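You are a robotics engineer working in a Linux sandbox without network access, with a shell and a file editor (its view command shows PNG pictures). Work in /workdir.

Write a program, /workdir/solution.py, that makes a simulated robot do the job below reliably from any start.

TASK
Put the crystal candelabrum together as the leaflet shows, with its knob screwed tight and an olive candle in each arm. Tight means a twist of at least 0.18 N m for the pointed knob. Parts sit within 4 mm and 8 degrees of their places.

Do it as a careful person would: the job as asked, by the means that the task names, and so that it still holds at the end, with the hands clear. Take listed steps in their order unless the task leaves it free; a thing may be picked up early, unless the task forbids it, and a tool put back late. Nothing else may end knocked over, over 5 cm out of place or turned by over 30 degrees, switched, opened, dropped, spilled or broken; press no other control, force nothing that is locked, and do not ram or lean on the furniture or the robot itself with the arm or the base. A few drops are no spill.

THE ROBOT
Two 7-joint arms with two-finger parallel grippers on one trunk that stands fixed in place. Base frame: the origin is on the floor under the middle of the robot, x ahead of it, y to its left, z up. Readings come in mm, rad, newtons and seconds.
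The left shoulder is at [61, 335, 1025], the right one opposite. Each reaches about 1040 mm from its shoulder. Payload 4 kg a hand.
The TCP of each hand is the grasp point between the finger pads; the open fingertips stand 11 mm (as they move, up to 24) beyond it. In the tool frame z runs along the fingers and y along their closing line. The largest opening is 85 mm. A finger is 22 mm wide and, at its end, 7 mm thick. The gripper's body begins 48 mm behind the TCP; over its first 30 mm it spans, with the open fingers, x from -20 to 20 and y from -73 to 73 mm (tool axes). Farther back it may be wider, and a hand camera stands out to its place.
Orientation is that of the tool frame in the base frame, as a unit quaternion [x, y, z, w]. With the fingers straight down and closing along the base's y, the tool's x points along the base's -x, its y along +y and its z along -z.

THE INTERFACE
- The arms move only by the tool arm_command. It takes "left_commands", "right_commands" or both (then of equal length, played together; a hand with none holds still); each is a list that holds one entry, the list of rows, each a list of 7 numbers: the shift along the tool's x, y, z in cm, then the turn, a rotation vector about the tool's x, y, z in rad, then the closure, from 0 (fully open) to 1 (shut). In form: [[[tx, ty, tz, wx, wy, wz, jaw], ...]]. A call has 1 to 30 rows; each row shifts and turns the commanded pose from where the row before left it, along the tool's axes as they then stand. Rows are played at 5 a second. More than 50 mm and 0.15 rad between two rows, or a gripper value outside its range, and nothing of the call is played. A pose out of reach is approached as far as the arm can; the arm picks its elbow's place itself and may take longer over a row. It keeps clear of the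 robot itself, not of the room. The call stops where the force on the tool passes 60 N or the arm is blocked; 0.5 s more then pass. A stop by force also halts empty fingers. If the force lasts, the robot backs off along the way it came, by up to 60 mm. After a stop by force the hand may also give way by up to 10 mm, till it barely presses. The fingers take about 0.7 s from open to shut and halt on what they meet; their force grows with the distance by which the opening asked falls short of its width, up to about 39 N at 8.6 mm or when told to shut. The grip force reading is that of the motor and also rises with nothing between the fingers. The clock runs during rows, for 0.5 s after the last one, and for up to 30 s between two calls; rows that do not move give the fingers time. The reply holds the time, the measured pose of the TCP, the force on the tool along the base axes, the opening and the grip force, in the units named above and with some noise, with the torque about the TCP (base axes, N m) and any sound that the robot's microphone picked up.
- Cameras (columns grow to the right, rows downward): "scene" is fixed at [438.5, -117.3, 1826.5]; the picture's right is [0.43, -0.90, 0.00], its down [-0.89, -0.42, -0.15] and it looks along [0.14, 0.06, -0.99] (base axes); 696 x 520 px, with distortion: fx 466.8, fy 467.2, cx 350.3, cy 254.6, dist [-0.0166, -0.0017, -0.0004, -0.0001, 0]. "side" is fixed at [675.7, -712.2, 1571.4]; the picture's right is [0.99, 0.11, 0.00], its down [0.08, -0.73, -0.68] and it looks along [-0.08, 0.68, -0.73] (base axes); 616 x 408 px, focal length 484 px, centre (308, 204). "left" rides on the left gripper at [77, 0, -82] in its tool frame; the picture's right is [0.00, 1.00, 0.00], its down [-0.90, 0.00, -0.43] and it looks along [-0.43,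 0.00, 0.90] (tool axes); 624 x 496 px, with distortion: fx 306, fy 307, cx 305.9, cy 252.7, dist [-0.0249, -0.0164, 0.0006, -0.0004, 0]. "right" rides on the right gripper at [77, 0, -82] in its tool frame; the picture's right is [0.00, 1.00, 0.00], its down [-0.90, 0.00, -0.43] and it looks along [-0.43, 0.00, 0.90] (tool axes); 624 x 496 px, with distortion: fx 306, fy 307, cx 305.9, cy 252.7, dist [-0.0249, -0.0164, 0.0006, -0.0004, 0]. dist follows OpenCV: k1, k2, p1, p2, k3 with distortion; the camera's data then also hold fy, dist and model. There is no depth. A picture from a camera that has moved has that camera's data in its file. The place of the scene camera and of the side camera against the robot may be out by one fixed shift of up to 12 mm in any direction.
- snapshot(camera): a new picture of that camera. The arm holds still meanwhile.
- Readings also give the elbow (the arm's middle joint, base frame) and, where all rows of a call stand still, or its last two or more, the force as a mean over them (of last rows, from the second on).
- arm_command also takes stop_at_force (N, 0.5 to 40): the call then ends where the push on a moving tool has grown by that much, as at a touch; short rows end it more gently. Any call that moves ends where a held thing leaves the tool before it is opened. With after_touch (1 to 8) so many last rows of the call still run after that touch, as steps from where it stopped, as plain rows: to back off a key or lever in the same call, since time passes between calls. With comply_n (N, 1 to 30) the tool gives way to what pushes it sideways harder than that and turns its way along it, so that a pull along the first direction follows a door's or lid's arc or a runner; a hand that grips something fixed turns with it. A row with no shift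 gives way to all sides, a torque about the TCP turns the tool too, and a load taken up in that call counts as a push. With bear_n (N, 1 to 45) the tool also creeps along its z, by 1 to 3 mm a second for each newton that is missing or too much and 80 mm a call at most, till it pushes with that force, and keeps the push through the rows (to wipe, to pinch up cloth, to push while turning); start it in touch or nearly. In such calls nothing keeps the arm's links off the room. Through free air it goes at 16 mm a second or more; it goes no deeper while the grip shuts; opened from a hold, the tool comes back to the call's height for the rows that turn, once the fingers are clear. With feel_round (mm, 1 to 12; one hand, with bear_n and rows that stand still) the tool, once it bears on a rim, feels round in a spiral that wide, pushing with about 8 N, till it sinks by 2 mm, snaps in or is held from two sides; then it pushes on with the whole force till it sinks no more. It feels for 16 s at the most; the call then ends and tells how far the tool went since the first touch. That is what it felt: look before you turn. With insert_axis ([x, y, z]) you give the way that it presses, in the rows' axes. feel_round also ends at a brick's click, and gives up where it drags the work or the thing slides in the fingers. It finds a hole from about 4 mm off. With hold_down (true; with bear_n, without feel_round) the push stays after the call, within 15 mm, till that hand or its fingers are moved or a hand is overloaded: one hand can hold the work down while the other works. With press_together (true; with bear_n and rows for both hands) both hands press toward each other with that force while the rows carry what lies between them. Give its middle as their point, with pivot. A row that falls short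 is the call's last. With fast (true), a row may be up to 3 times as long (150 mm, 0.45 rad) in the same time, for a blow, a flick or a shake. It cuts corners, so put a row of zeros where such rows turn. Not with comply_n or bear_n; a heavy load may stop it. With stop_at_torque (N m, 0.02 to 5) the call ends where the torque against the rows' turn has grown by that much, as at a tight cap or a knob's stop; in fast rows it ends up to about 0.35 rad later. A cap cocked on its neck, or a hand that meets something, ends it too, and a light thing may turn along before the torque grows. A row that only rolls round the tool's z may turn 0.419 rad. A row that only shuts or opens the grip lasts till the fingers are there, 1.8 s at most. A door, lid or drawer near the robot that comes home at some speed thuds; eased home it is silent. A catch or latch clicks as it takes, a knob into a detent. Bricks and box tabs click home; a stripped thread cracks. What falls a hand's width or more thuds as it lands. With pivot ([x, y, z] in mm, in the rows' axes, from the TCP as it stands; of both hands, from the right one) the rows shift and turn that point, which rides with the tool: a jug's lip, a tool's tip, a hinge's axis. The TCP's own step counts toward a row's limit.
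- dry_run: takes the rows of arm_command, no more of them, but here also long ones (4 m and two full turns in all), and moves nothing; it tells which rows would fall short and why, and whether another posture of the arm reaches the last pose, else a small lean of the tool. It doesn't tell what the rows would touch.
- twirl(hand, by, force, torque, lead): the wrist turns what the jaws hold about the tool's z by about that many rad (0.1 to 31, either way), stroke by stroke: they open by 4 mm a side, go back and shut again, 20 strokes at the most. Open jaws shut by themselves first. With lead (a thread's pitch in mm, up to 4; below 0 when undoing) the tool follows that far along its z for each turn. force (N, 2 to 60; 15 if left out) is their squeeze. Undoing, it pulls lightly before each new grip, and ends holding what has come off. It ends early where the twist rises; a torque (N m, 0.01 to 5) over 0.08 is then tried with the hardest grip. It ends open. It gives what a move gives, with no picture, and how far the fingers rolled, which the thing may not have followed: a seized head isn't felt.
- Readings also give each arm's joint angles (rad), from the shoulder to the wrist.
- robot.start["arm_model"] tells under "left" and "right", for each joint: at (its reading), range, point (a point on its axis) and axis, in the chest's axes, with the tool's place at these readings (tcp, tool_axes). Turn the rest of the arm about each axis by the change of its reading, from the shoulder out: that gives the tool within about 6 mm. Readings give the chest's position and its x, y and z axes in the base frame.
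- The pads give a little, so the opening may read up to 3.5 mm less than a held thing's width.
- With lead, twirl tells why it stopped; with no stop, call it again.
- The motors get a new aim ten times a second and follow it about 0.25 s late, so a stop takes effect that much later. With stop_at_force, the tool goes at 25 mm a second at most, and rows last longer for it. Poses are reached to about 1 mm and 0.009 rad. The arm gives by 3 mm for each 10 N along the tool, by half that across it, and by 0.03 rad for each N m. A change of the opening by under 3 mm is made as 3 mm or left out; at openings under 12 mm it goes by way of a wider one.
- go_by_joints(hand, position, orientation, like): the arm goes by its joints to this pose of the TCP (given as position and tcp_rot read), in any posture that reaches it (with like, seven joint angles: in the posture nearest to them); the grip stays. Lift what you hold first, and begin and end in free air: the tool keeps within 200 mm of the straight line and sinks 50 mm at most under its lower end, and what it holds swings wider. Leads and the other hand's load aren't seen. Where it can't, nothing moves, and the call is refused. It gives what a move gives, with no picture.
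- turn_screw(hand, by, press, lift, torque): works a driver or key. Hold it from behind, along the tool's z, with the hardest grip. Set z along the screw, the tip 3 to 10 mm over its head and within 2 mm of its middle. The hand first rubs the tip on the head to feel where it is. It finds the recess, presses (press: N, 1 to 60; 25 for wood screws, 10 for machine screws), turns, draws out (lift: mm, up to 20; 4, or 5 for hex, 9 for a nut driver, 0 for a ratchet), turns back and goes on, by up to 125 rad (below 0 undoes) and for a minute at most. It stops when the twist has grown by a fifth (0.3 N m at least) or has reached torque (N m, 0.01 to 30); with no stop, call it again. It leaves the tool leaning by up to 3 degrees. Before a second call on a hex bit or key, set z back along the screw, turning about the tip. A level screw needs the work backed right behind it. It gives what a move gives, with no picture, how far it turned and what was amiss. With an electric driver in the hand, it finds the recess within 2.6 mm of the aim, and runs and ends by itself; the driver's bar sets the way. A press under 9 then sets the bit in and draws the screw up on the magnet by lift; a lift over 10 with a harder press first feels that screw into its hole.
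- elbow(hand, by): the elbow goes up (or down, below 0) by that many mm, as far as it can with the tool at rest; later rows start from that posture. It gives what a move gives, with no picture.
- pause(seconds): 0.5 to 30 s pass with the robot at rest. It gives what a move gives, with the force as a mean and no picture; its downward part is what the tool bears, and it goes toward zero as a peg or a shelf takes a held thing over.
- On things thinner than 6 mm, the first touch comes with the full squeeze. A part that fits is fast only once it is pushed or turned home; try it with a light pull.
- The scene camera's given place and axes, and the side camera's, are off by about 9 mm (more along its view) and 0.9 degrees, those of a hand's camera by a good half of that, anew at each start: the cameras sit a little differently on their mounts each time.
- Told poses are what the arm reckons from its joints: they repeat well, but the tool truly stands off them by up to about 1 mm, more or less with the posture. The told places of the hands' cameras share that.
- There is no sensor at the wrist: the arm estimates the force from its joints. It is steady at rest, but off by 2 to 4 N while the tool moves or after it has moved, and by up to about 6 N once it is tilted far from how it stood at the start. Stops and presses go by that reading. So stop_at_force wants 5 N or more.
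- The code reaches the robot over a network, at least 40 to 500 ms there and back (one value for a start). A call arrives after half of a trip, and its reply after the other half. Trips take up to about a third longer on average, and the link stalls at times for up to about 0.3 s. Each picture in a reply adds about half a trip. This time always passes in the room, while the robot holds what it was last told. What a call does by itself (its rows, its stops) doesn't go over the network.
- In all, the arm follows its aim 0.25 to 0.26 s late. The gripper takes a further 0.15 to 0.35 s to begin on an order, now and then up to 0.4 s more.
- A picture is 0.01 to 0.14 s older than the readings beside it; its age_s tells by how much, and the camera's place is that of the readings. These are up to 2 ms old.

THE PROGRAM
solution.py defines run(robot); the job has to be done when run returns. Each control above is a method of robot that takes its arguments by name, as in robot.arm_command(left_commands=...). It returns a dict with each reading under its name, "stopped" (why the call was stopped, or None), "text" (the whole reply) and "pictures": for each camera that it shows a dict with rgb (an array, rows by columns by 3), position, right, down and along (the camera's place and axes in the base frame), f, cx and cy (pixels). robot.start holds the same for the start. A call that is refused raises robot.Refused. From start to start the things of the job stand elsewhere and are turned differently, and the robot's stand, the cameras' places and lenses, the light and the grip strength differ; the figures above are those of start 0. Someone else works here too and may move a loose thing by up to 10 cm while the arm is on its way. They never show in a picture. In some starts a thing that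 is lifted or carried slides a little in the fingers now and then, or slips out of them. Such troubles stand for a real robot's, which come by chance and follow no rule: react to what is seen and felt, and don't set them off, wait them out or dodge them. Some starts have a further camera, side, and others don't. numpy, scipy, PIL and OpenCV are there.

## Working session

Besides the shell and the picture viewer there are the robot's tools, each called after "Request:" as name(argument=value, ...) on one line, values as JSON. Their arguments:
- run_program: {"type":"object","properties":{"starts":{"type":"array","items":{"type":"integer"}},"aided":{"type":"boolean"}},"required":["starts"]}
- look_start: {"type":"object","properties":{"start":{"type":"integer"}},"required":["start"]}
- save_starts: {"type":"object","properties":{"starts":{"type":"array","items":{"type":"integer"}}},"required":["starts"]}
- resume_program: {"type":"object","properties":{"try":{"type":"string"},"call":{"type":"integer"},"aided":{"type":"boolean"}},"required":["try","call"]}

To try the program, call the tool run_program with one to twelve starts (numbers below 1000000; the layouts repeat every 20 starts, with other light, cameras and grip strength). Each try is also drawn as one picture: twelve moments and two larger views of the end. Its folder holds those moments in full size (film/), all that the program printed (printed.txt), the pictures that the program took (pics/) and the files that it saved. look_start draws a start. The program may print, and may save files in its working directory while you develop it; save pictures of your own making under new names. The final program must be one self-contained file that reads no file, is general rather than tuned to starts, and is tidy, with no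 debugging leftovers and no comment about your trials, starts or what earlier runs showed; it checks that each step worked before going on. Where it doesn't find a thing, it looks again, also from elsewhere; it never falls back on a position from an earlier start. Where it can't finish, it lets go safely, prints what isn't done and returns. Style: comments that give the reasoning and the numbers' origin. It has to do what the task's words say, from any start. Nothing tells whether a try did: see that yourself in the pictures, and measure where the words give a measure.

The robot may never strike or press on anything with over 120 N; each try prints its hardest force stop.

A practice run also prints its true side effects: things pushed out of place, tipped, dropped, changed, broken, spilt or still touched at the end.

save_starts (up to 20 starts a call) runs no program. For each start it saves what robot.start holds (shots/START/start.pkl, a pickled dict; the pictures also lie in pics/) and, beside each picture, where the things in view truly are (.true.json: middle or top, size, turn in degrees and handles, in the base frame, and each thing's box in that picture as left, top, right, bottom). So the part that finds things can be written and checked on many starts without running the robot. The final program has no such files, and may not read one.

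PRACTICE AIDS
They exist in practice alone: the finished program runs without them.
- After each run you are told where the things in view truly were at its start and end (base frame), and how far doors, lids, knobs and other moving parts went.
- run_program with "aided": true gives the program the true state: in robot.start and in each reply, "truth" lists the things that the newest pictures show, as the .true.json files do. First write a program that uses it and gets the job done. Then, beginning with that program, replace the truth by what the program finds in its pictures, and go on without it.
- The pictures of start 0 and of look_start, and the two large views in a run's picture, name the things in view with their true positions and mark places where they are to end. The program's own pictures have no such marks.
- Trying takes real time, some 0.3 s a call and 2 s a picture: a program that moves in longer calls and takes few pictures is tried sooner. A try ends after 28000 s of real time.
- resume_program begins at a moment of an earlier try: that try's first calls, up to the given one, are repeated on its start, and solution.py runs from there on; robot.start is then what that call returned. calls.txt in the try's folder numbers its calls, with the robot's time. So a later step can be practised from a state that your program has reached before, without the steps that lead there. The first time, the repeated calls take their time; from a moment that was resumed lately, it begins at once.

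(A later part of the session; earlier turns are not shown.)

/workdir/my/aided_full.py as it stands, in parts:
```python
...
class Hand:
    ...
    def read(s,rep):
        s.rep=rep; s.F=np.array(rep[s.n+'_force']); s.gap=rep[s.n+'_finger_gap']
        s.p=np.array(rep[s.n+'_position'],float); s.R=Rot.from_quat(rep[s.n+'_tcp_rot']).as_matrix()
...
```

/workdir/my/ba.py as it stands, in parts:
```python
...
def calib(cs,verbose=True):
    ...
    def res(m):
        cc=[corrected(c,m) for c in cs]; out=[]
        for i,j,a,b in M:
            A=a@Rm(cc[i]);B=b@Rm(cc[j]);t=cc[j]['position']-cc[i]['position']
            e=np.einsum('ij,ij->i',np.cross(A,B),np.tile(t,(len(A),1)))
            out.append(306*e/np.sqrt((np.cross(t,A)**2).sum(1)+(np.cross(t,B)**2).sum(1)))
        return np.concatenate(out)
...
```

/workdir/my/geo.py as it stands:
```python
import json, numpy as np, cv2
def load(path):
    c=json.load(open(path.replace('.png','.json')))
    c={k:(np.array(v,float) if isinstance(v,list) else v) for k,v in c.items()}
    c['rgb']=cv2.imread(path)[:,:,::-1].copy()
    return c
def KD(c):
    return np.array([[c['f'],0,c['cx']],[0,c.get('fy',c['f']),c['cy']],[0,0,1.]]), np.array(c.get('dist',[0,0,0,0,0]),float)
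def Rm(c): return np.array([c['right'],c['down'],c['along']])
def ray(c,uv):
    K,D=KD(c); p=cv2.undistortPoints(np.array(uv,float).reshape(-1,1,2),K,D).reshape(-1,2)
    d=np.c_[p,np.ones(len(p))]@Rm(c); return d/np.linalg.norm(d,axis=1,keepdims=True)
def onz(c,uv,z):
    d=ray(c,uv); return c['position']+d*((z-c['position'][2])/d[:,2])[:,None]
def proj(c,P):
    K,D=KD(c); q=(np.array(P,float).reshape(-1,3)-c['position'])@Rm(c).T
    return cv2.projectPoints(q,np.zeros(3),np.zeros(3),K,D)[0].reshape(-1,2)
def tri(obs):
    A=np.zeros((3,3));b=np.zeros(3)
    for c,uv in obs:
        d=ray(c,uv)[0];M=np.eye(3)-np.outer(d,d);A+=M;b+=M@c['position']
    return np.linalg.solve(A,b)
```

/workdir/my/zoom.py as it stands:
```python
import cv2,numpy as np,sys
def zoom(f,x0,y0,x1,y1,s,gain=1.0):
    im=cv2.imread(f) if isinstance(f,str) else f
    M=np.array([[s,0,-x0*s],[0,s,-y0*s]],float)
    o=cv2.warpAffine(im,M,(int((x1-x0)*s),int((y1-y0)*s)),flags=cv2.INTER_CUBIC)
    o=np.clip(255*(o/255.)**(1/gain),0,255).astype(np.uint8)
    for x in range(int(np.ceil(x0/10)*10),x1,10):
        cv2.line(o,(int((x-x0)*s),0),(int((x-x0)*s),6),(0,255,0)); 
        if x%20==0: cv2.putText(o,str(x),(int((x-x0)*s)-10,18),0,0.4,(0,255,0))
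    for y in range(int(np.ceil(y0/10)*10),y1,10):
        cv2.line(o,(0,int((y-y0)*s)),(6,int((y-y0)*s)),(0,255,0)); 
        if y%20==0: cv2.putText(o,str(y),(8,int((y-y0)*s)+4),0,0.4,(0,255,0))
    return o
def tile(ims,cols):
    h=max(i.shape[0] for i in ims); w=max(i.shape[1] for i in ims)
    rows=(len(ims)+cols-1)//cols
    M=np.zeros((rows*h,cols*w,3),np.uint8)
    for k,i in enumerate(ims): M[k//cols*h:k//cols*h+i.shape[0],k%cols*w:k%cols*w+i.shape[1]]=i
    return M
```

View /workdir/my/a.png

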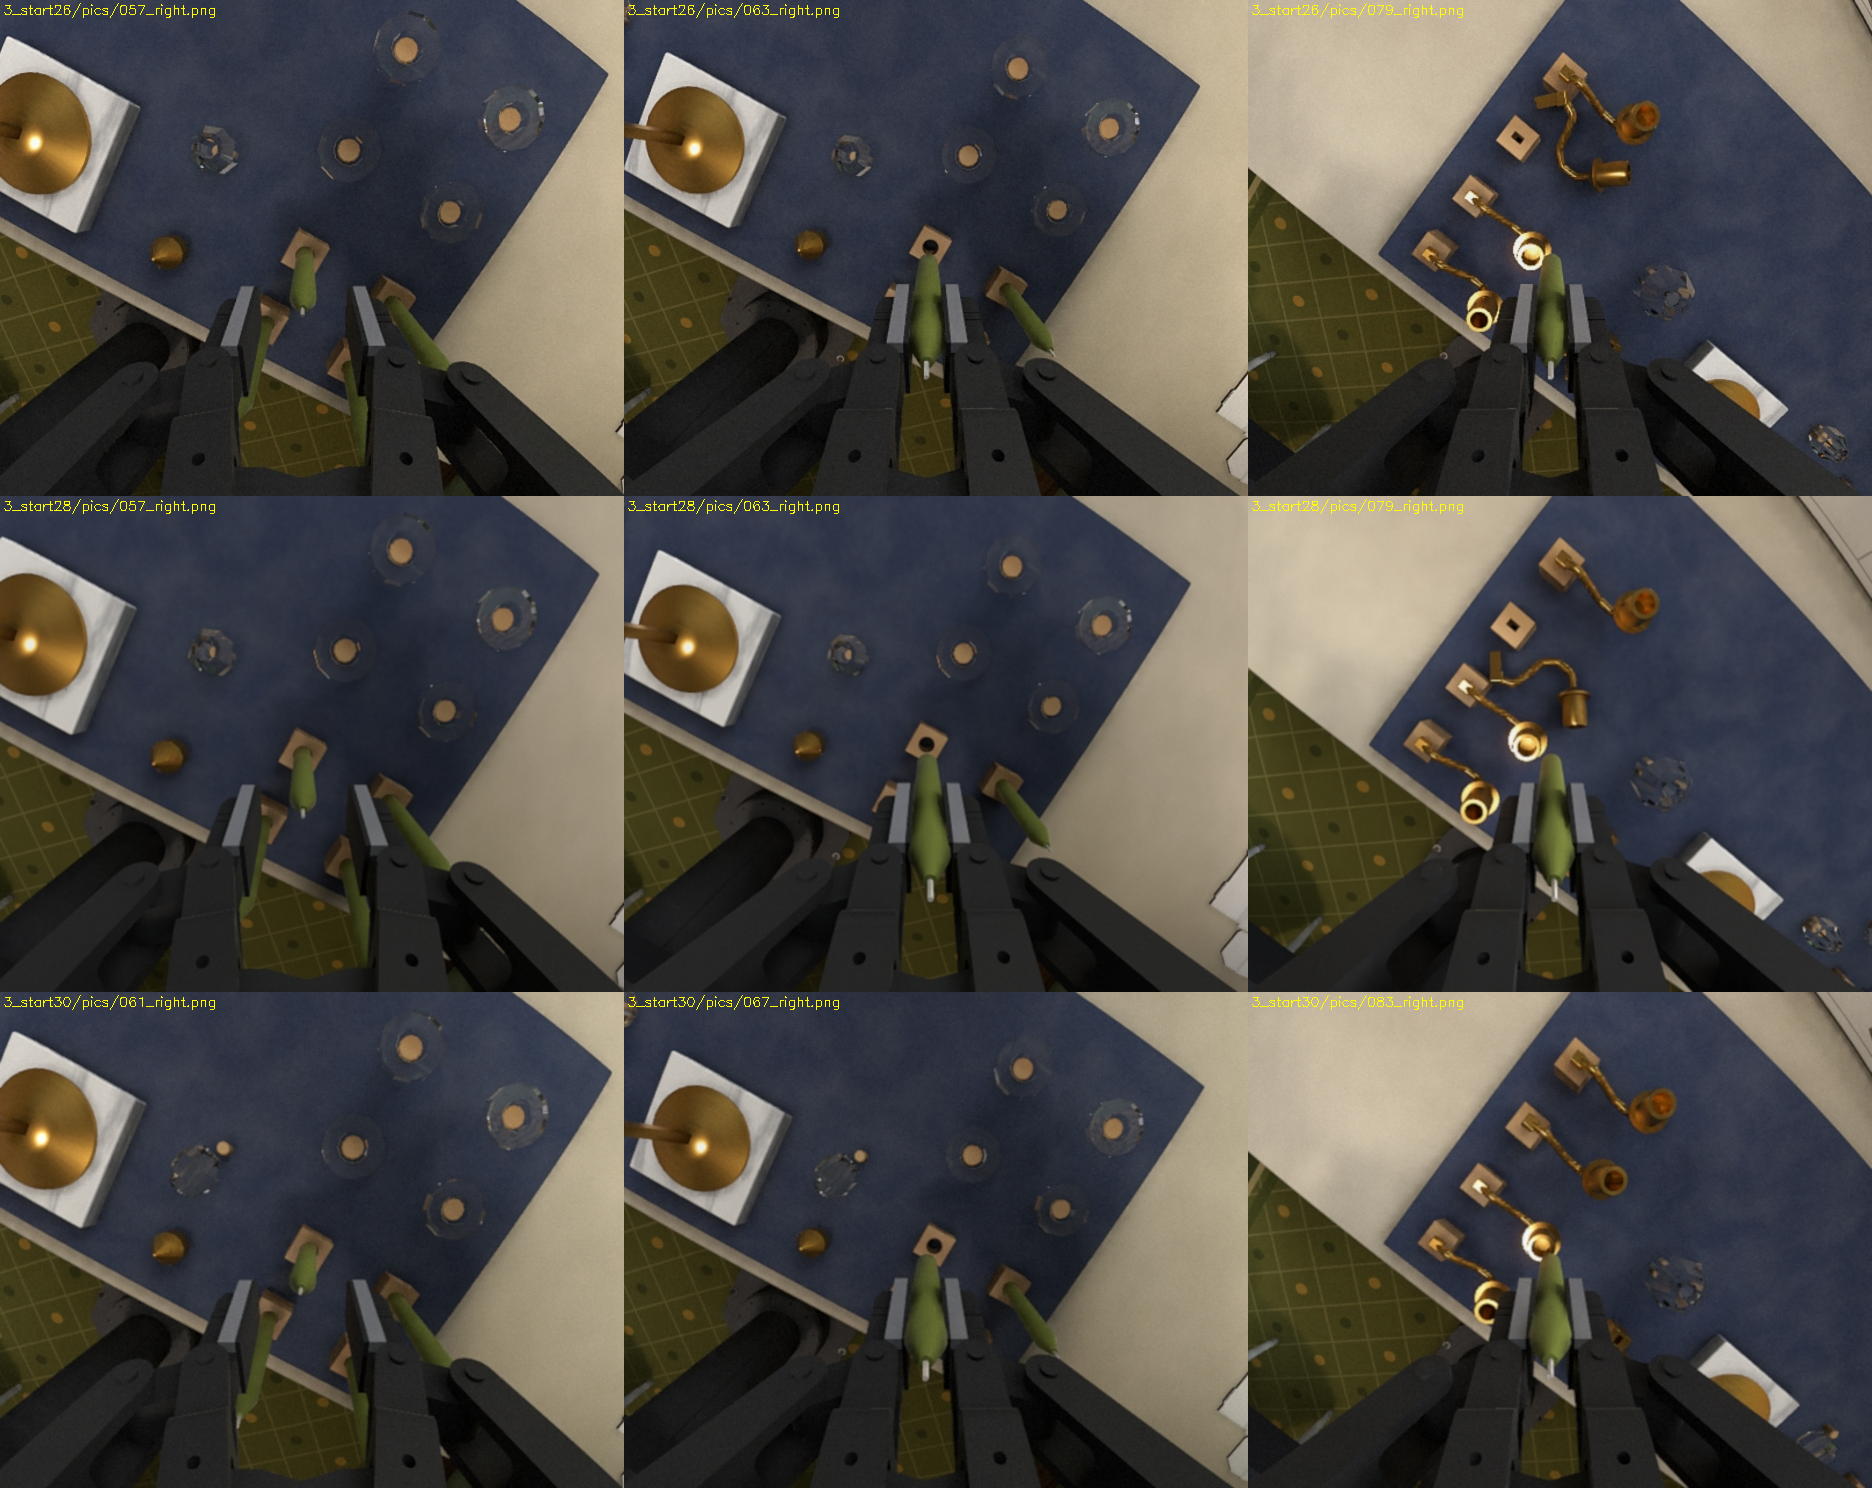

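```bash
mkdir -p /workdir/src && cd /workdir && python3 - <<'EOF'
import pickle,numpy as np
from scipy.spatial.transform import Rotation as Rot
np.set_printoptions(suppress=True,precision=3,linewidth=200)
for i in (0,1,2,6,13):
    s=pickle.load(open(f'shots/{i}/start.pkl','rb'))
    for h in ('left','right'):
        c=s['pictures'][h]; R=Rot.from_quat(s[h+'_tcp_rot']).as_matrix()
        print(i,h,R.T@(np.array(c['position'])-s[h+'_position']),R.T@c['along'],c['f'],c['cx'],c['cy'],c.get('fy'),c.get('dist'),c['rgb'].shape,type(c['position']))
EOF
cat > src/a_core.py <<'EOF'
import itertools
from functools import cached_property

import cv2
import numpy as np
from scipy import ndimage
from scipy.spatial import ConvexHull
from scipy.spatial.transform import Rotation

UP = np.array([0.0, 0.0, 1.0])


# ---------------------------------------------------------------- poses (4 x 4, mm and degrees)

def pose(xyz=(0, 0, 0), yaw=0.0, pitch=0.0, roll=0.0):
    T = np.eye(4)
    T[:3, :3] = Rotation.from_euler("ZYX", [yaw, pitch, roll], degrees=True).as_matrix()
    T[:3, 3] = xyz
    return T


def step(d):
    """The small motion d: a shift d[:3] and a rotation vector d[3:]."""
    T = np.eye(4)
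    T[:3, :3] = cv2.Rodrigues(np.radians(np.asarray(d[3:6], float)))[0]
    T[:3, 3] = d[:3]
    return T


def inverse(T):
    out = np.eye(4)
    out[:3, :3] = T[:3, :3].T
    out[:3, 3] = -T[:3, :3].T @ T[:3, 3]
    return out


def apply(T, points):
    return np.asarray(points, float) @ T[:3, :3].T + T[:3, 3]


def shifted(T, by):
    T = T.copy()
    T[:3, 3] += by
    return T


def heading(vector):
    return np.degrees(np.arctan2(vector[1], vector[0]))


def angle_between(a, b):
    return np.degrees(np.arccos(np.clip(np.dot(a, b) / np.linalg.norm(a) / np.linalg.norm(b), -1, 1)))


def wrap(angle, period=360.0):
    return (angle + period / 2) % period - period / 2


# ---------------------------------------------------------------- shapes

def circle(radius, z, sides=24):
    a = np.arange(sides) * 2 * np.pi / sides
    return np.c_[radius * np.cos(a), radius * np.sin(a), np.full(sides, float(z))]


def lathe(*profile, sides=24):
    """Corners of a turned solid with the given (radius, height) outline."""
    return np.vstack([circle(r, z, sides) for r, z in profile])


def box(xs, ys, zs):
    return np.array(list(itertools.product(xs, ys, zs)), float)


def oblong(x, y, half_x, half_y, z):
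    return np.array([[x + a * half_x, y + b * half_y, z] for a, b in ((-1, -1), (1, -1), (1, 1), (-1, 1))])


class Shape:
    """A union of convex solids, with points along every edge that a picture may show.

    `lines` are closed outlines on upward faces, such as the mouths of holes."""

    def __init__(self, solids, lines=(), spacing=2.0):
        self.solids = [np.asarray(s, float) for s in solids]
        self.corners = np.vstack(self.solids)
        hulls = [ConvexHull(s) for s in self.solids]
        self.faces = [np.unique(h.equations.round(4), axis=0) for h in hulls]
        rows = []

        def add(a, b, n1, n2, sharp, own=None):
            count = max(1, round(np.linalg.norm(b - a) / spacing))
            points = a + (b - a) * ((np.arange(count) + 0.5) / count)[:, None]
            if own is not None:  # an edge that runs into another of the solids is no edge
                sides = [self.depth(points + 0.3 * u - 0.05 * v, skip=own) for u, v in ((n1, n2), (n2, n1))]
                points = points[np.maximum(*sides) < 0]
            rows.extend([*p, *(b - a) / np.linalg.norm(b - a), *n1, *n2, sharp] for p in points)

        for own, hull in enumerate(hulls):
            normals = hull.equations[:, :3]
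            for i, (triangle, neighbours) in enumerate(zip(hull.simplices, hull.neighbors)):
                for k, j in enumerate(neighbours):
                    bend = normals[i] @ normals[j]
                    if i < j and bend < 0.9999:
                        add(*hull.points[np.delete(triangle, k)], normals[i], normals[j], bend < 0.6, own)
        for line in lines:
            for a, b in zip(line, np.roll(line, -1, axis=0)):
                add(a, b, UP, UP, True)
        rows = np.array(rows)
        self.points, self.tangents, self.n1, self.n2 = np.split(rows[:, :12], 4, axis=1)
        self.sharp = rows[:, 12] > 0

    def depth(self, points, skip=None):
        """How deep the points lie in the shape; outside, roughly minus their distance."""
        depth = np.full(len(points), -np.inf)
        for i, faces in enumerate(self.faces):
            if i != skip:
                depth = np.maximum(depth, -(points @ faces[:, :3].T + faces[:, 3]).max(axis=1))
        return depth

    def hides(self, eye, points):
        """Which lines of sight from the eye to the points pass through the shape."""
        hidden = np.zeros(len(points), bool)
        for faces in self.faces:
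            height = faces[:, :3] @ eye + faces[:, 3] + 0.05
            rate = (points - eye) @ faces[:, :3].T
            with np.errstate(divide="ignore", invalid="ignore"):
                crossing = -height / rate
            enter = np.where(rate < 0, crossing, 0).max(axis=1)
            leave = np.where(rate > 0, crossing, 1).min(axis=1)
            hidden |= enter < np.minimum(leave, 0.999)
        return hidden

    def edges(self, eye):
        """Points and tangents of the outline and of the sharp edges that face the eye."""
        sight = eye - self.points
        a, b = (np.einsum("ij,ij->i", n, sight) > 0 for n in (self.n1, self.n2))
        shown = np.flatnonzero((a != b) | (a & self.sharp))
        if len(self.solids) > 1:
            shown = shown[~self.hides(eye, self.points[shown])]
        return self.points[shown], self.tangents[shown]


# ---------------------------------------------------------------- the gripper

FULL_GAP = 85.3


def fingertip(gap):
    """How far the fingertips stand beyond the TCP: they swing on links, from 11 mm to 24.4 mm."""
    return np.interp(gap, [0, 21, 31, 42, 53, 64, 75, FULL_GAP], [24.4, 24.3, 23.6, 22.4, 20.7, 18.3, 15.1, 11.0])


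def finger_solids(gap):
    tip, inner = fingertip(gap), gap / 2
    solids = [box((-21, 21), (-45, 45), (-95, -47))]
    for s in (-1, 1):
        solids.append(box((-11, 11), (s * inner, s * (inner + 7.5)), (tip - 38, tip)))
        solids.append(np.vstack([box((-14, 14), (s * (inner + 0.5), s * (inner + 21)), (tip - 62, tip - 40)),
                                 box((-14, 14), (s * (inner + 7), s * (inner + 14)), (tip - 34,))]))
        solids.append(np.vstack([box((-20, 20), (s * (inner + 12), s * (inner + 26)), (tip - 44,)),
                                 box((-20, 20), (s * 10, s * max(64, inner + 33)), (-80,))]))
    return solids


# ---------------------------------------------------------------- pictures

def camera_pose(picture):
    T = np.eye(4)
    u, _, vt = np.linalg.svd(np.array([picture["right"], picture["down"], picture["along"]], float).T)
    T[:3, :3], T[:3, 3] = u @ vt, picture["position"]
    return T


def sample(image, uv):
    """Values of the image at the points uv (... x 2), interpolated."""
    flat = np.clip(uv, -9, 9999).reshape(-1, 2).astype(np.float32)
    grid = np.resize(flat, (len(flat) // 512 + 1, 512, 2))  # remap takes no long rows
    values = cv2.remap(image, grid, None, cv2.INTER_LINEAR, borderMode=cv2.BORDER_CONSTANT)
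    return values.reshape(-1, *image.shape[2:])[:len(flat)].reshape(uv.shape[:-1] + image.shape[2:])


class View:
    """One picture of a hand's camera, with the pose of the tool that took it."""

    def __init__(self, hand, picture, gap):
        self.hand, self.gap = hand, gap
        self.tool = camera_pose(picture) @ inverse(hand.told_mount)
        self.focal = np.array([picture["f"], picture.get("fy", picture["f"])], float)
        self.centre = np.array([picture["cx"], picture["cy"]], float)
        self.distortion = np.array(picture.get("dist", [0] * 5), float)
        self.rgb = cv2.GaussianBlur(np.asarray(picture["rgb"], np.float32), (0, 0), 0.7)

    @property
    def camera(self):
        return self.tool @ self.hand.mount

    def pixels(self, q):
        """Picture positions of points in the camera's axes."""
        depth = np.maximum(q[..., 2], 1.0)
        x, y = q[..., 0] / depth, q[..., 1] / depth
        k1, k2, p1, p2, k3 = self.distortion
        r = np.minimum(x * x + y * y, 2.2)  # beyond the picture's corners the polynomial folds back
        g = 1 + r * (k1 + r * (k2 + r * k3))
        u = x * g + 2 * p1 * x * y + p2 * (r + 2 * x * x)
        v = y * g + 2 * p2 * x * y + p1 * (r + 2 * y * y)
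        return np.stack([u, v], -1) * self.focal + self.centre

    def project(self, points):
        return self.pixels(apply(inverse(self.camera), points))

    def rays(self, uv):
        K = np.array([[self.focal[0], 0, self.centre[0]], [0, self.focal[1], self.centre[1]], [0, 0, 1]])
        flat = cv2.undistortPoints(np.asarray(uv, float).reshape(-1, 1, 2), K, self.distortion).reshape(-1, 2)
        rays = np.c_[flat, np.ones(len(flat))] @ self.camera[:3, :3].T
        return rays / np.linalg.norm(rays, axis=1, keepdims=True)

    def cover(self, solids, T):
        """Mask of the pixels that the solids cover when they stand at T in the camera's axes."""
        mask = np.zeros(self.rgb.shape[:2], np.uint8)
        for solid in solids:
            outline = np.clip(self.pixels(apply(T, solid)), -3000, 3000)
            cv2.fillConvexPoly(mask, cv2.convexHull(outline.round().astype(np.int32)), 1)
        return mask

    @cached_property
    def free(self):
        """1 where the picture is not filled by the hand's own fingers."""
        margin = 5 if self.hand.calibrated else 25
        fingers = cv2.dilate(self.cover(finger_solids(self.gap), inverse(self.hand.mount)), np.ones((margin,) * 2))
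        return np.pad(1 - fingers[4:-4, 4:-4], 4).astype(np.float32)

    @cached_property
    def tensor(self):
        """The products xx, xy and yy of the colour gradient."""
        gx, gy = (cv2.Sobel(self.rgb, cv2.CV_32F, *d, scale=1 / 8) for d in ((1, 0), (0, 1)))
        return np.stack([(gx * gx).sum(2), (gx * gy).sum(2), (gy * gy).sum(2)], -1)

    def edges(self, shape, T, behind=(), masked=True):
        """Visible edge points of a shape at T in the camera's axes, their pixels and their normals there.

        `behind` lists what may stand in front of it, as (shape, pose in the base frame)."""
        points, tangents = shape.edges(inverse(T)[:3, 3])
        uv = self.pixels(apply(T, points))
        along = self.pixels(apply(T, points + tangents)) - uv
        length = np.linalg.norm(along, axis=1)
        depth = apply(T, points)[:, 2]
        shown = (length * depth > 0.3 * self.focal[0]) & (depth > 20)  # not seen end-on
        if masked:
            shown &= sample(self.free, uv) > 0.5
        for other, at in behind:
            to_other = inverse(at) @ self.camera
            shown[shown] = ~other.hides(to_other[:3, 3], apply(to_other @ T, points[shown]))
        return points[shown], uv[shown], along[shown, ::-1] * (1, -1) / length[shown, None]

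    def nearest_edges(self, uv, normals, reach):
        """Offsets along the normals to the best colour edge within reach (px), and its slope."""
        t = np.arange(-reach - 1, reach + 1.01, 0.5)
        profile = sample(self.rgb, uv[:, None] + normals[:, None] * t[:, None])
        slope = np.linalg.norm(profile[:, 2:] - profile[:, :-2], axis=2)
        left, mid, right = slope[:, :-2], slope[:, 1:-1], slope[:, 2:]
        merit = np.where((mid >= left) & (mid > right), np.sqrt(mid) * np.exp(-0.5 * (t[2:-2] / reach) ** 2), 0)
        best = np.arange(len(uv)), merit.argmax(axis=1)
        left, mid, right = left[best], mid[best], right[best]
        offset = t[2:-2][best[1]] + 0.25 * (left - right) / np.minimum(left - 2 * mid + right, -1e-6)
        return np.clip(offset, -reach - 1, reach + 1), np.where(merit[best] > 0, mid, 0)

    def edge_match(self, uv, normals, full):
        """From -1 to 1: how much more the picture changes across the edges than along them."""
        J = sample(self.tensor, uv)
        nx, ny = normals[..., 0], normals[..., 1]
        across = J[..., 0] * nx * nx + 2 * J[..., 1] * nx * ny + J[..., 2] * ny * ny
        total = J[..., 0] + J[..., 2]
        return (2 * across - total) / (total + full ** 2)


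def fit_edges(items, spread, reaches, faint=4.0):
    """Parameters x, each near 0 within its `spread`, that lay the shapes' edges on the pictures' edges.

    An item is (view, shape, x -> pose in the camera's axes, what hides it, whether the fingers do).
    Returns x and the share of the edge points that found an edge within a pixel."""
    spread = np.asarray(spread, float)
    x, free, support = np.zeros(len(spread)), np.flatnonzero(spread), 0.0
    for reach in reaches:
        errors, slopes, weights = [], [], []
        for view, shape, place, behind, masked in items:
            points, uv, normals = view.edges(shape, place(x), behind, masked)
            if len(points):
                offset, strength = view.nearest_edges(uv, normals, reach)
                moved = [view.pixels(apply(place(x + 0.01 * e), points)) - uv for e in np.eye(len(x))[free]]
                errors.append(offset)
                slopes.append(np.einsum("kij,ij->ik", np.array(moved), normals) / 0.01)
                weights.append(strength ** 2 / (strength ** 2 + faint ** 2))
        if not errors:
            return x, 0.0
        error, J, weight = np.concatenate(errors), np.vstack(slopes), np.concatenate(weights)
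        # Neighbouring points err together, so each counts as a measurement of 1 px only.
        prior, dx = spread[free] ** -2.0, np.zeros(len(free))
        for _ in range(5):
            w = weight / (1 + ((error - J @ dx) / max(0.5, reach / 3)) ** 2)
            dx = np.linalg.solve(J.T @ (J * w[:, None]) + np.diag(prior), J.T @ (w * error) - prior * x[free])
        x[free] += dx
        support = float(np.mean(weight * (abs(error - J @ dx) < 1)))
    return x, support
EOF
cat > my/dev.py <<'EOF'
import sys,glob,json,os,time,pickle; sys.path.insert(0,'/workdir/my')
for _f in sorted(glob.glob('/workdir/src/[a-z]_*.py')): exec(compile(open(_f).read(),_f,'exec'))
from geo import load
from zoom import tile
np.set_printoptions(suppress=True,precision=2,linewidth=200)
class FakeHand:
    def __init__(s,side,run=None):
        s.side=side; s.calibrated=False
        T=np.eye(4); a=np.radians(25.35); T[:3,:3]=np.array([[0,1,0],[-np.cos(a),0,-np.sin(a)],[-np.sin(a),0,np.cos(a)]]).T; T[:3,3]=[77,0,-82]
        s.told_mount=T; s.mount=T.copy()
def pics(run,side): return sorted(glob.glob(f'/workdir/runs/{run}/pics/*_{side}.png'))
def show(view,items,s=3,pad=20,box_=None,gain=1.25,free=False):
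    """items: (shape, T in base[, behind, masked])"""
    U=[view.edges(it[0],inverse(view.camera)@it[1],*it[2:])[1] for it in items]; uv=np.vstack(U) if U else np.zeros((0,2))
    if box_ is None and not len(uv): box_=(0,0,624/s,496/s)
    x0,y0,x1,y1=box_ if box_ else (*np.maximum(uv.min(0)-pad,0),*np.minimum(uv.max(0)+pad,[624,496]))
    im=(255*(np.clip(view.rgb,0,255)/255)**(1/gain))[:,:,::-1].astype(np.uint8).copy()
    if free: im[...,2]=np.where(view.free>0,im[...,2],np.minimum(im[...,2].astype(int)+50,255))
    o=cv2.warpAffine(im,np.array([[s,0,-x0*s],[0,s,-y0*s]],float),(max(10,int((x1-x0)*s)),max(10,int((y1-y0)*s))),flags=cv2.INTER_CUBIC)
    for p in (uv-[x0,y0])*s:
        if np.all(abs(p)<5000): cv2.circle(o,(int(round(p[0]*8)),int(round(p[1]*8))),7,(0,255,0),-1,cv2.LINE_AA,3)
    return o
def label(im,t): cv2.putText(im,t,(2,12),0,0.42,(0,255,255),1); return im
EOF
cat > my/t1.py <<'EOF'
from dev import *
# joint fit of mounts + base + pad geometry over survey runs
def pads(gap,dx=0,dz=0,th=6.35,ln=37.5,dy=0):
    tip=fingertip(gap)+dz
    return [np.array([[11+dx,s*(gap/2+dy+a),tip-b] for a,b in ((0,0),(th,0),(th,ln),(0,ln))]) for s in (-1,1)]
H=FakeHand('left'); H.mount=H.told_mount@step([0,0,0,0,0,0])
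vs=[View(H,load(f),g) for f,g in zip(pics('012_start23','left')[1:],(85.1,85.1,85.1,66.6,42.2,21.1))]
H.calibrated=True
ims=[show(v,[(Shape(finger_solids(v.gap)[1::3]),v.tool,(),False)],1,box_=(0,0,624,496),free=True) for v in vs]
cv2.imwrite('my/a.png',tile(ims,3))
EOF
cd /workdir && python3 my/t1.py
```

```text
0 left [ 76.8   0.8 -81.9] [-0.429  0.001  0.903] 306.0 305.9 252.7 307.0 [-0.025 -0.016  0.001 -0.     0.   ] (496, 624, 3) <class 'numpy.ndarray'>
0 right [ 76.8   0.4 -81.3] [-0.429  0.     0.903] 306.0 305.9 252.7 307.0 [-0.025 -0.016  0.001 -0.     0.   ] (496, 624, 3) <class 'numpy.ndarray'>
1 left [ 76.7     0.253 -81.5  ] [-0.429  0.001  0.903] 306.0 305.9 252.7 307.0 [-0.025 -0.016  0.001 -0.     0.   ] (496, 624, 3) <class 'numpy.ndarray'>
1 right [ 76.203   0.559 -81.699] [-0.429 -0.     0.903] 306.0 305.9 252.7 307.0 [-0.025 -0.016  0.001 -0.     0.   ] (496, 624, 3) <class 'numpy.ndarray'>
2 left [ 76.198  -0.952 -82.   ] [-0.43  -0.001  0.903] 306.0 305.9 252.7 307.0 [-0.025 -0.016  0.001 -0.     0.   ] (496, 624, 3) <class 'numpy.ndarray'>
2 right [ 76.137  -0.463 -81.352] [-0.43   0.     0.903] 306.0 305.9 252.7 307.0 [-0.025 -0.016  0.001 -0.     0.   ] (496, 624, 3) <class 'numpy.ndarray'>
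6 left [ 75.9   0.8 -82.1] [-0.43   0.001  0.903] 306.0 305.9 252.7 307.0 [-0.025 -0.016  0.001 -0.     0.   ] (496, 624, 3) <class 'numpy.ndarray'>
6 right [ 76.5   0.9 -81.3] [-0.43   0.001  0.903] 306.0 305.9 252.7 307.0 [-0.025 -0.016  0.001 -0.     0.   ] (496, 624, 3) <class 'numpy.ndarray'>
13 left [ 77.262  -1.318 -81.843] [-0.431  0.002  0.902] 306.0 305.9 252.7 307.0 [-0.025 -0.016  0.001 -0.     0.   ] (496, 624, 3) <class 'numpy.ndarray'>
13 right [ 76.535  -1.253 -81.453] [-0.429  0.002  0.903] 306.0 305.9 252.7 307.0 [-0.025 -0.016  0.001 -0.     0.   ] (496, 624, 3) <class 'numpy.ndarray'>
```

View /workdir/my/a.png

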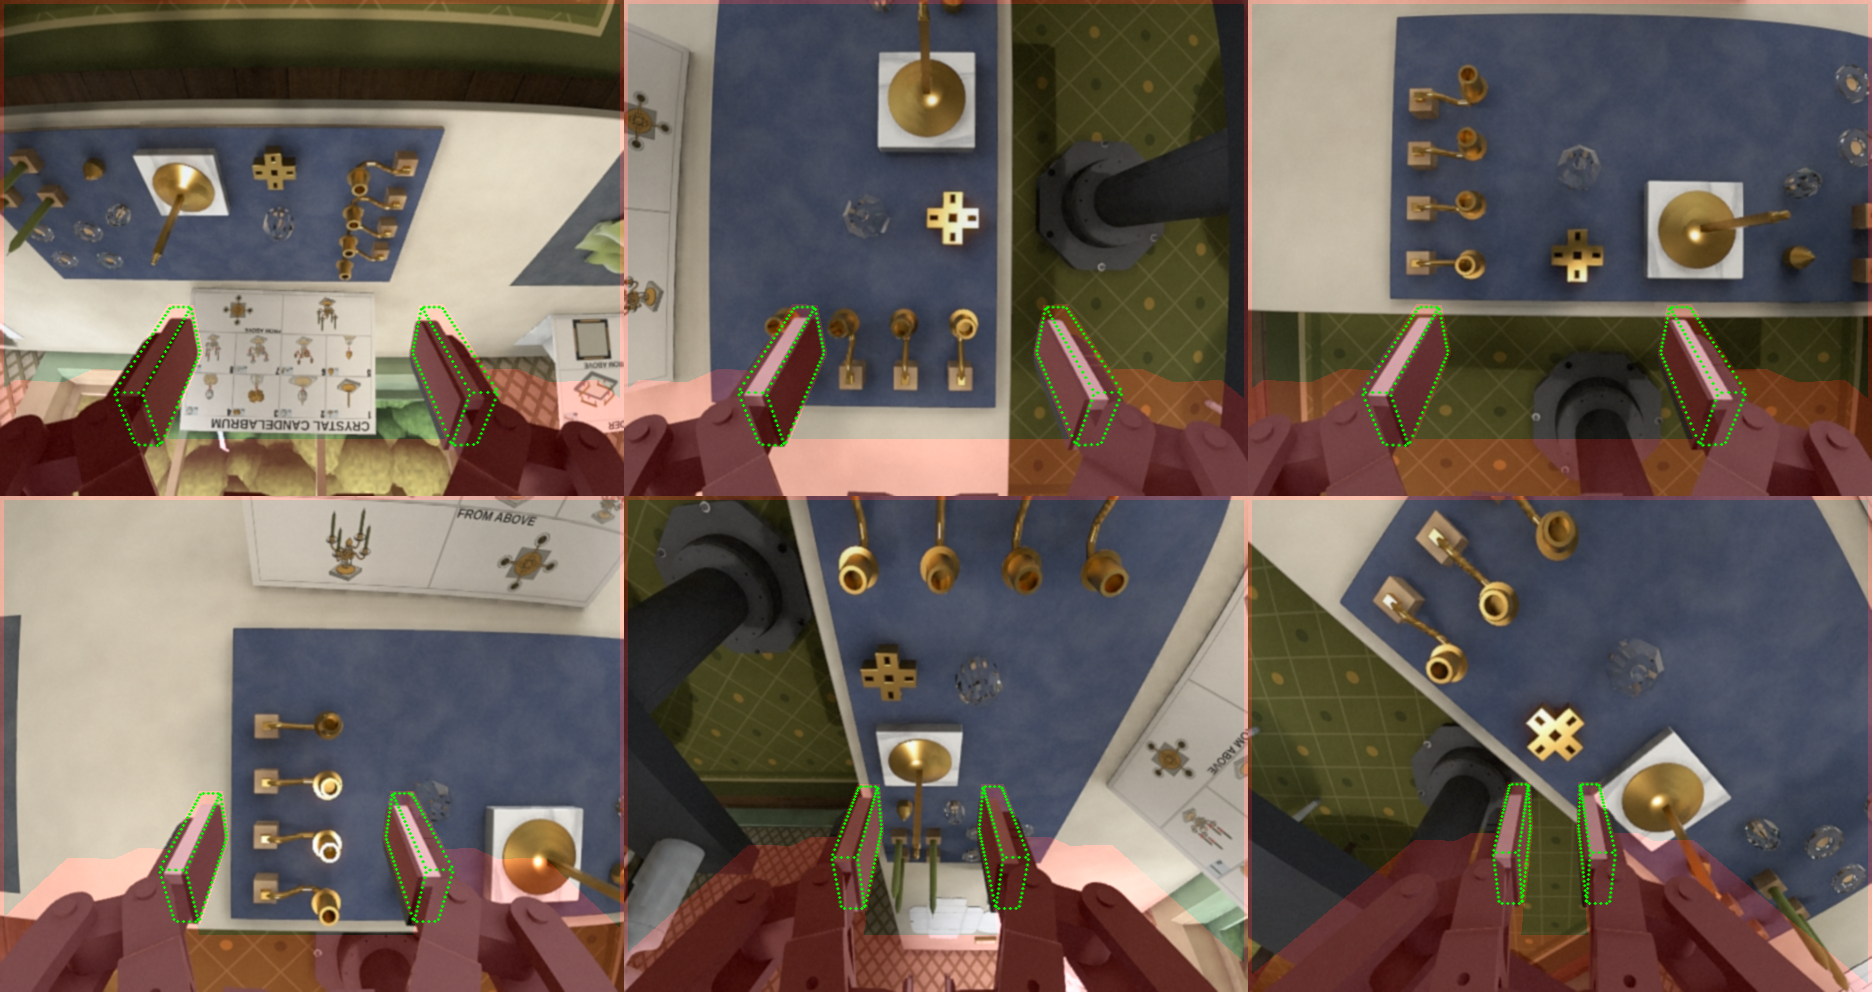

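```bash
cd /workdir && cat > my/t2.py <<'EOF'
from dev import *
import re
for run in ('012_start23','012_start24','012_start25'):
    L=[l for l in open(f'runs/{run}/printed.txt') if 'None' in l]
    for k,side in enumerate(('left','right')):
        out=[]
        for l,f in zip(L,pics(run,side)[1:]):
            p=np.array(eval(re.findall(r'\[.*?\]',l)[k])); C=camera_pose(load(f)); H=FakeHand(side); R=C[:3,:3]@H.told_mount[:3,:3].T
            out.append(R.T@(C[:3,3]-p))
        print(run,side,' '.join(str(o.round(1)) for o in out))
EOF
python3 my/t2.py
```

```text
012_start23 left [ 76.6  -1.2 -82.7] [ 78.    0.2 -81.6] [ 76.7   1.5 -82. ] [ 76.7   1.  -81.9] [ 75.1  -0.1 -81.8] [ 75.5   0.7 -82. ]
012_start23 right [ 76.3  -1.1 -81.9] [ 75.7   0.3 -82.7] [ 77.1   1.  -81. ] [ 77.2   1.1 -81.6] [ 77.6  -0.2 -81.9] [ 77.8   0.5 -81.2]
012_start24 left [ 78.   -0.4 -80.2] [ 79.5  -1.2 -80.5] [ 80.3  -0.2 -80. ] [ 80.4   0.1 -80.6] [ 79.4   1.2 -80.7] [ 80.4   0.8 -81.1]
012_start24 right [ 76.2   0.3 -81.1] [ 77.    0.5 -81.3] [ 77.4  -0.5 -81.4] [ 77.7  -0.3 -81.5] [ 76.1  -1.  -81.1] [ 77.3  -0.8 -81.8]
012_start25 left [ 76.8   1.  -82.3] [ 76.3   0.2 -82.3] [ 76.4  -0.7 -82.1] [ 76.5  -0.9 -82.2] [ 77.2  -0.3 -82.5] [ 77.   -1.1 -82.4]
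012_start25 right [ 77.1   0.4 -81.7] [ 77.4  -0.7 -81.5] [ 76.1  -0.2 -81.7] [ 76.   -0.4 -82.4] [ 76.5   0.5 -81. ] [ 76.    0.3 -82. ]
```

```bash
cd /workdir && cat > my/t3.py <<'EOF'
from dev import *
import re
def survey(run,side,use_tcp=True):
    L=[l for l in open(f'runs/{run}/printed.txt') if 'None' in l]; k=side=='right'; H=FakeHand(side); vs=[]
    for l,f in zip(L,pics(run,side)[1:]):
        v=View(H,load(f),float(l.split()[-2+k]))
        if use_tcp: v.tool[:3,3]=eval(re.findall(r'\[.*?\]',l)[k])
        vs.append(v)
    return H,vs
BASE=Shape([box((-55,55),(-55,55),(0,18)),lathe((45,18),(45,19),(16,36),sides=48),box((-4,4),(-4,4),(36,145)),lathe((2.5,145),(2.5,158.5))],spacing=3)
HUB=Shape([box((-29,29),(-11,11),(0,22)),box((-11,11),(-29,29),(0,22))],[oblong(0,0,4.45,4.45,22)]+[oblong(s*21.5,0,4.8,2.7,22) for s in (-1,1)]+[oblong(0,s*21.5,2.7,4.8,22) for s in (-1,1)])
MAT=Shape([box((-175.5,175.5),(-361.5,361.5),(-10,0))],spacing=12)
def calib(H,vs,mat=True,reaches=(16,12,8,5,3,2,2)):
    B=pose((605,-10,745)); M=pose((694.5,-9.5,745))
    def mount(x): return H.told_mount@step(x[:6])
    items=[]
    for v in vs:
        items.append((v,BASE,lambda x,v=v:inverse(v.tool@mount(x))@B@step([*x[6:9],0,0,x[9]]),(),True))
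        if mat: items.append((v,MAT,lambda x,v=v:inverse(v.tool@mount(x))@M@step([*x[10:12],x[8],0,0,x[12]]),(),True))
    x,s=fit_edges(items,[5,5,8,1,1,1,10,10,10,5]+([10,10,5] if mat else [0,0,0]),reaches)
    H.mount=mount(x); H.calibrated=True
    return x,s,B@step([*x[6:9],0,0,x[9]]),M@step([*x[10:12],x[8],0,0,x[12]])
if __name__=='__main__':
  for run in ('012_start23','012_start24','012_start25'):
    for side in ('left','right'):
        for use in (False,True):
            H,vs=survey(run,side,use); t=time.time(); x,s,B,M=calib(H,vs); print(run,side,use,x,round(s,3),round(time.time()-t,1))
  cv2.imwrite('my/a.png',tile([show(v,[(BASE,B)],3) for v in vs],3))
EOF
python3 my/t3.py
```

```text
012_start23 left False [ 1.82 -2.59 -4.54  0.28 -0.38 -0.34  1.06 -2.7   0.46 -0.04  2.29 -3.55 -0.04] 0.902 0.2
012_start23 left True [ 2.11 -2.51 -3.81  0.27 -0.43 -0.31  1.16 -1.35 -0.24 -0.12  2.38 -2.3  -0.08] 0.895 0.2
012_start23 right False [-2.64 -4.45 -5.52 -0.13  0.03  0.17  1.33  0.32 -0.63  0.02  2.42  0.08  0.14] 0.78 0.1
012_start23 right True [-2.78 -4.91 -4.99 -0.2   0.05  0.2   1.04  1.5  -0.82 -0.02  2.08  1.08  0.13] 0.786 0.1
012_start24 left False [ 2.06  8.97 -9.96 -0.35  0.18  0.49  1.07  0.18 -0.21 -0.05 -1.62 -3.51 -0.05] 0.731 0.2
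012_start24 left True [  2.77   6.78 -12.42  -0.29   0.07   0.47  -0.15  -1.4   -1.14  -0.05   0.32  -1.48  -0.08] 0.824 0.2
012_start24 right False [  0.93   3.95 -12.53  -0.2    0.57   0.32   0.15   2.07  -1.48   0.26   0.39   1.3   -0.04] 0.743 0.2
012_start24 right True [  0.7    4.01 -12.26  -0.2    0.57   0.32  -0.59   1.7   -1.25   0.26  -0.41   0.91  -0.03] 0.736 0.2
012_start25 left False [ 2.34  2.35 -2.44 -0.34 -0.57 -0.13 -0.78 -0.66 -0.55  0.02 -0.34 -1.27  0.01] 0.88 0.2
012_start25 left True [ 2.14  2.69 -1.86 -0.31 -0.56 -0.09 -0.58 -1.43 -1.08 -0.02 -0.05 -1.98 -0.02] 0.881 0.1
012_start25 right False [ 0.83 -3.57 11.78 -0.3   0.19  0.05 -0.42  1.63 -1.2  -0.16 -0.1   0.74 -0.1 ] 0.849 0.1
012_start25 right True [ 0.77 -3.64 12.63 -0.3   0.21 -0.04  0.08  1.3  -1.77 -0.12  0.39  0.35  0.01] 0.867 0.1
```

View /workdir/my/a.png

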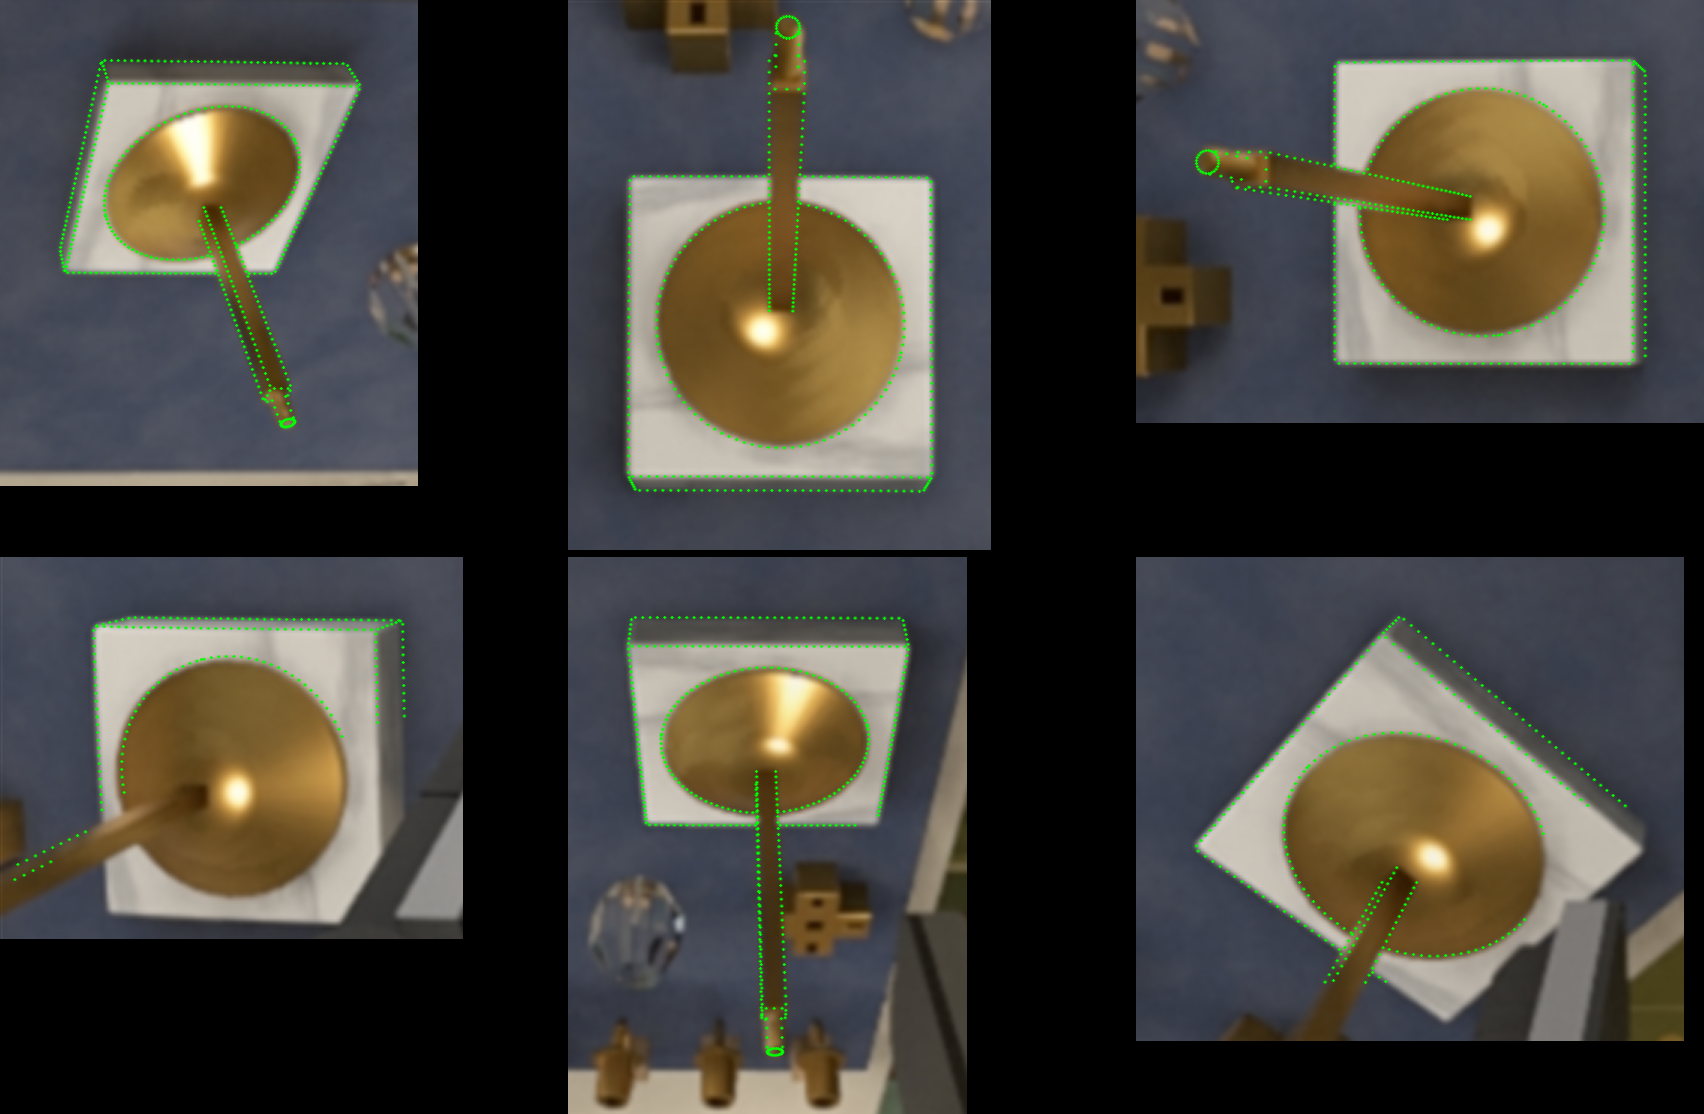

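```bash
cd /workdir && cat > my/t4.py <<'EOF'
from t3 import *
ims=[]
for run,side in (('012_start25','right'),('012_start24','left'),('012_start23','left')):
    H,vs=survey(run,side,True); x,s,B,M=calib(H,vs); print(run,side,x,s)
    for v in vs:
        del v.__dict__['free']
        it=[(v,S,lambda x,T=T:step(x)@inverse(v.camera)@T,(),True) for S,T in ((BASE,B),(MAT,M))]
        d,s=fit_edges(it,[3,3,3,.5,.5,.5],(5,3,2,2)); print('   ',d,round(s,2))
        if len(ims)<12:
            im=cv2.cvtColor(v.rgb.astype(np.uint8),cv2.COLOR_RGB2BGR)
            for S,T in ((BASE,B),(MAT,M)):
                p,uv,n=v.edges(S,inverse(v.camera)@T); o,st=v.nearest_edges(uv,n,4)
                for a,b,c in zip(uv,n,o): cv2.line(im,tuple(a.astype(int).tolist()),tuple((a+b*c*10).astype(int).tolist()),(0,255,0))
            ims.append(im)
cv2.imwrite('my/a.png',tile(ims,3))
EOF
python3 my/t4.py
```

```text
012_start25 right [ 0.77 -3.64 12.63 -0.3   0.21 -0.04  0.08  1.3  -1.77 -0.12  0.39  0.35  0.01] 0.8667346835136414
    [0.14 1.1  1.2  0.18 0.   0.01] 0.9
    [-0.37 -0.06 -0.3  -0.01  0.06  0.05] 0.9
    [-0.99 -0.37  0.05 -0.04  0.14 -0.02] 0.84
    [-1.16  0.52 -0.23  0.03  0.07  0.  ] 0.85
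    [ 0.12  0.03  0.48  0.01 -0.    0.05] 0.88
    [-0.38  0.17 -0.09  0.04  0.05  0.02] 0.79
012_start24 left [  2.77   6.78 -12.42  -0.29   0.07   0.47  -0.15  -1.4   -1.14  -0.05   0.32  -1.48  -0.08] 0.8235949873924255
    [ 0.02  1.94  1.91  0.29 -0.06 -0.03] 0.84
    [ 0.23  0.59  0.13  0.06 -0.04 -0.  ] 0.91
    [ 0.32 -0.9  -0.28 -0.11 -0.02 -0.04] 0.83
    [ 1.45  1.49 -0.81  0.06 -0.17 -0.07] 0.72
    [ 0.89  0.63  0.32  0.07 -0.17 -0.05] 0.85
    [ 1.15 -0.59 -0.27 -0.05 -0.11 -0.09] 0.81
012_start23 left [ 2.11 -2.51 -3.81  0.27 -0.43 -0.31  1.16 -1.35 -0.24 -0.12  2.38 -2.3  -0.08] 0.8951082825660706
    [-0.61  0.1   0.64  0.01  0.04 -0.  ] 0.9
    [ 1.46 -0.95  0.5  -0.12 -0.2  -0.06] 0.92
    [ 0.23  0.56 -0.06  0.08 -0.04 -0.08] 0.91
    [ 0.26  1.5   0.2   0.12  0.02 -0.05] 0.85
    [-0.43 -0.52  0.19 -0.    0.04  0.09] 0.9
    [-0.13  0.06  0.19  0.05  0.05  0.05] 0.81
```

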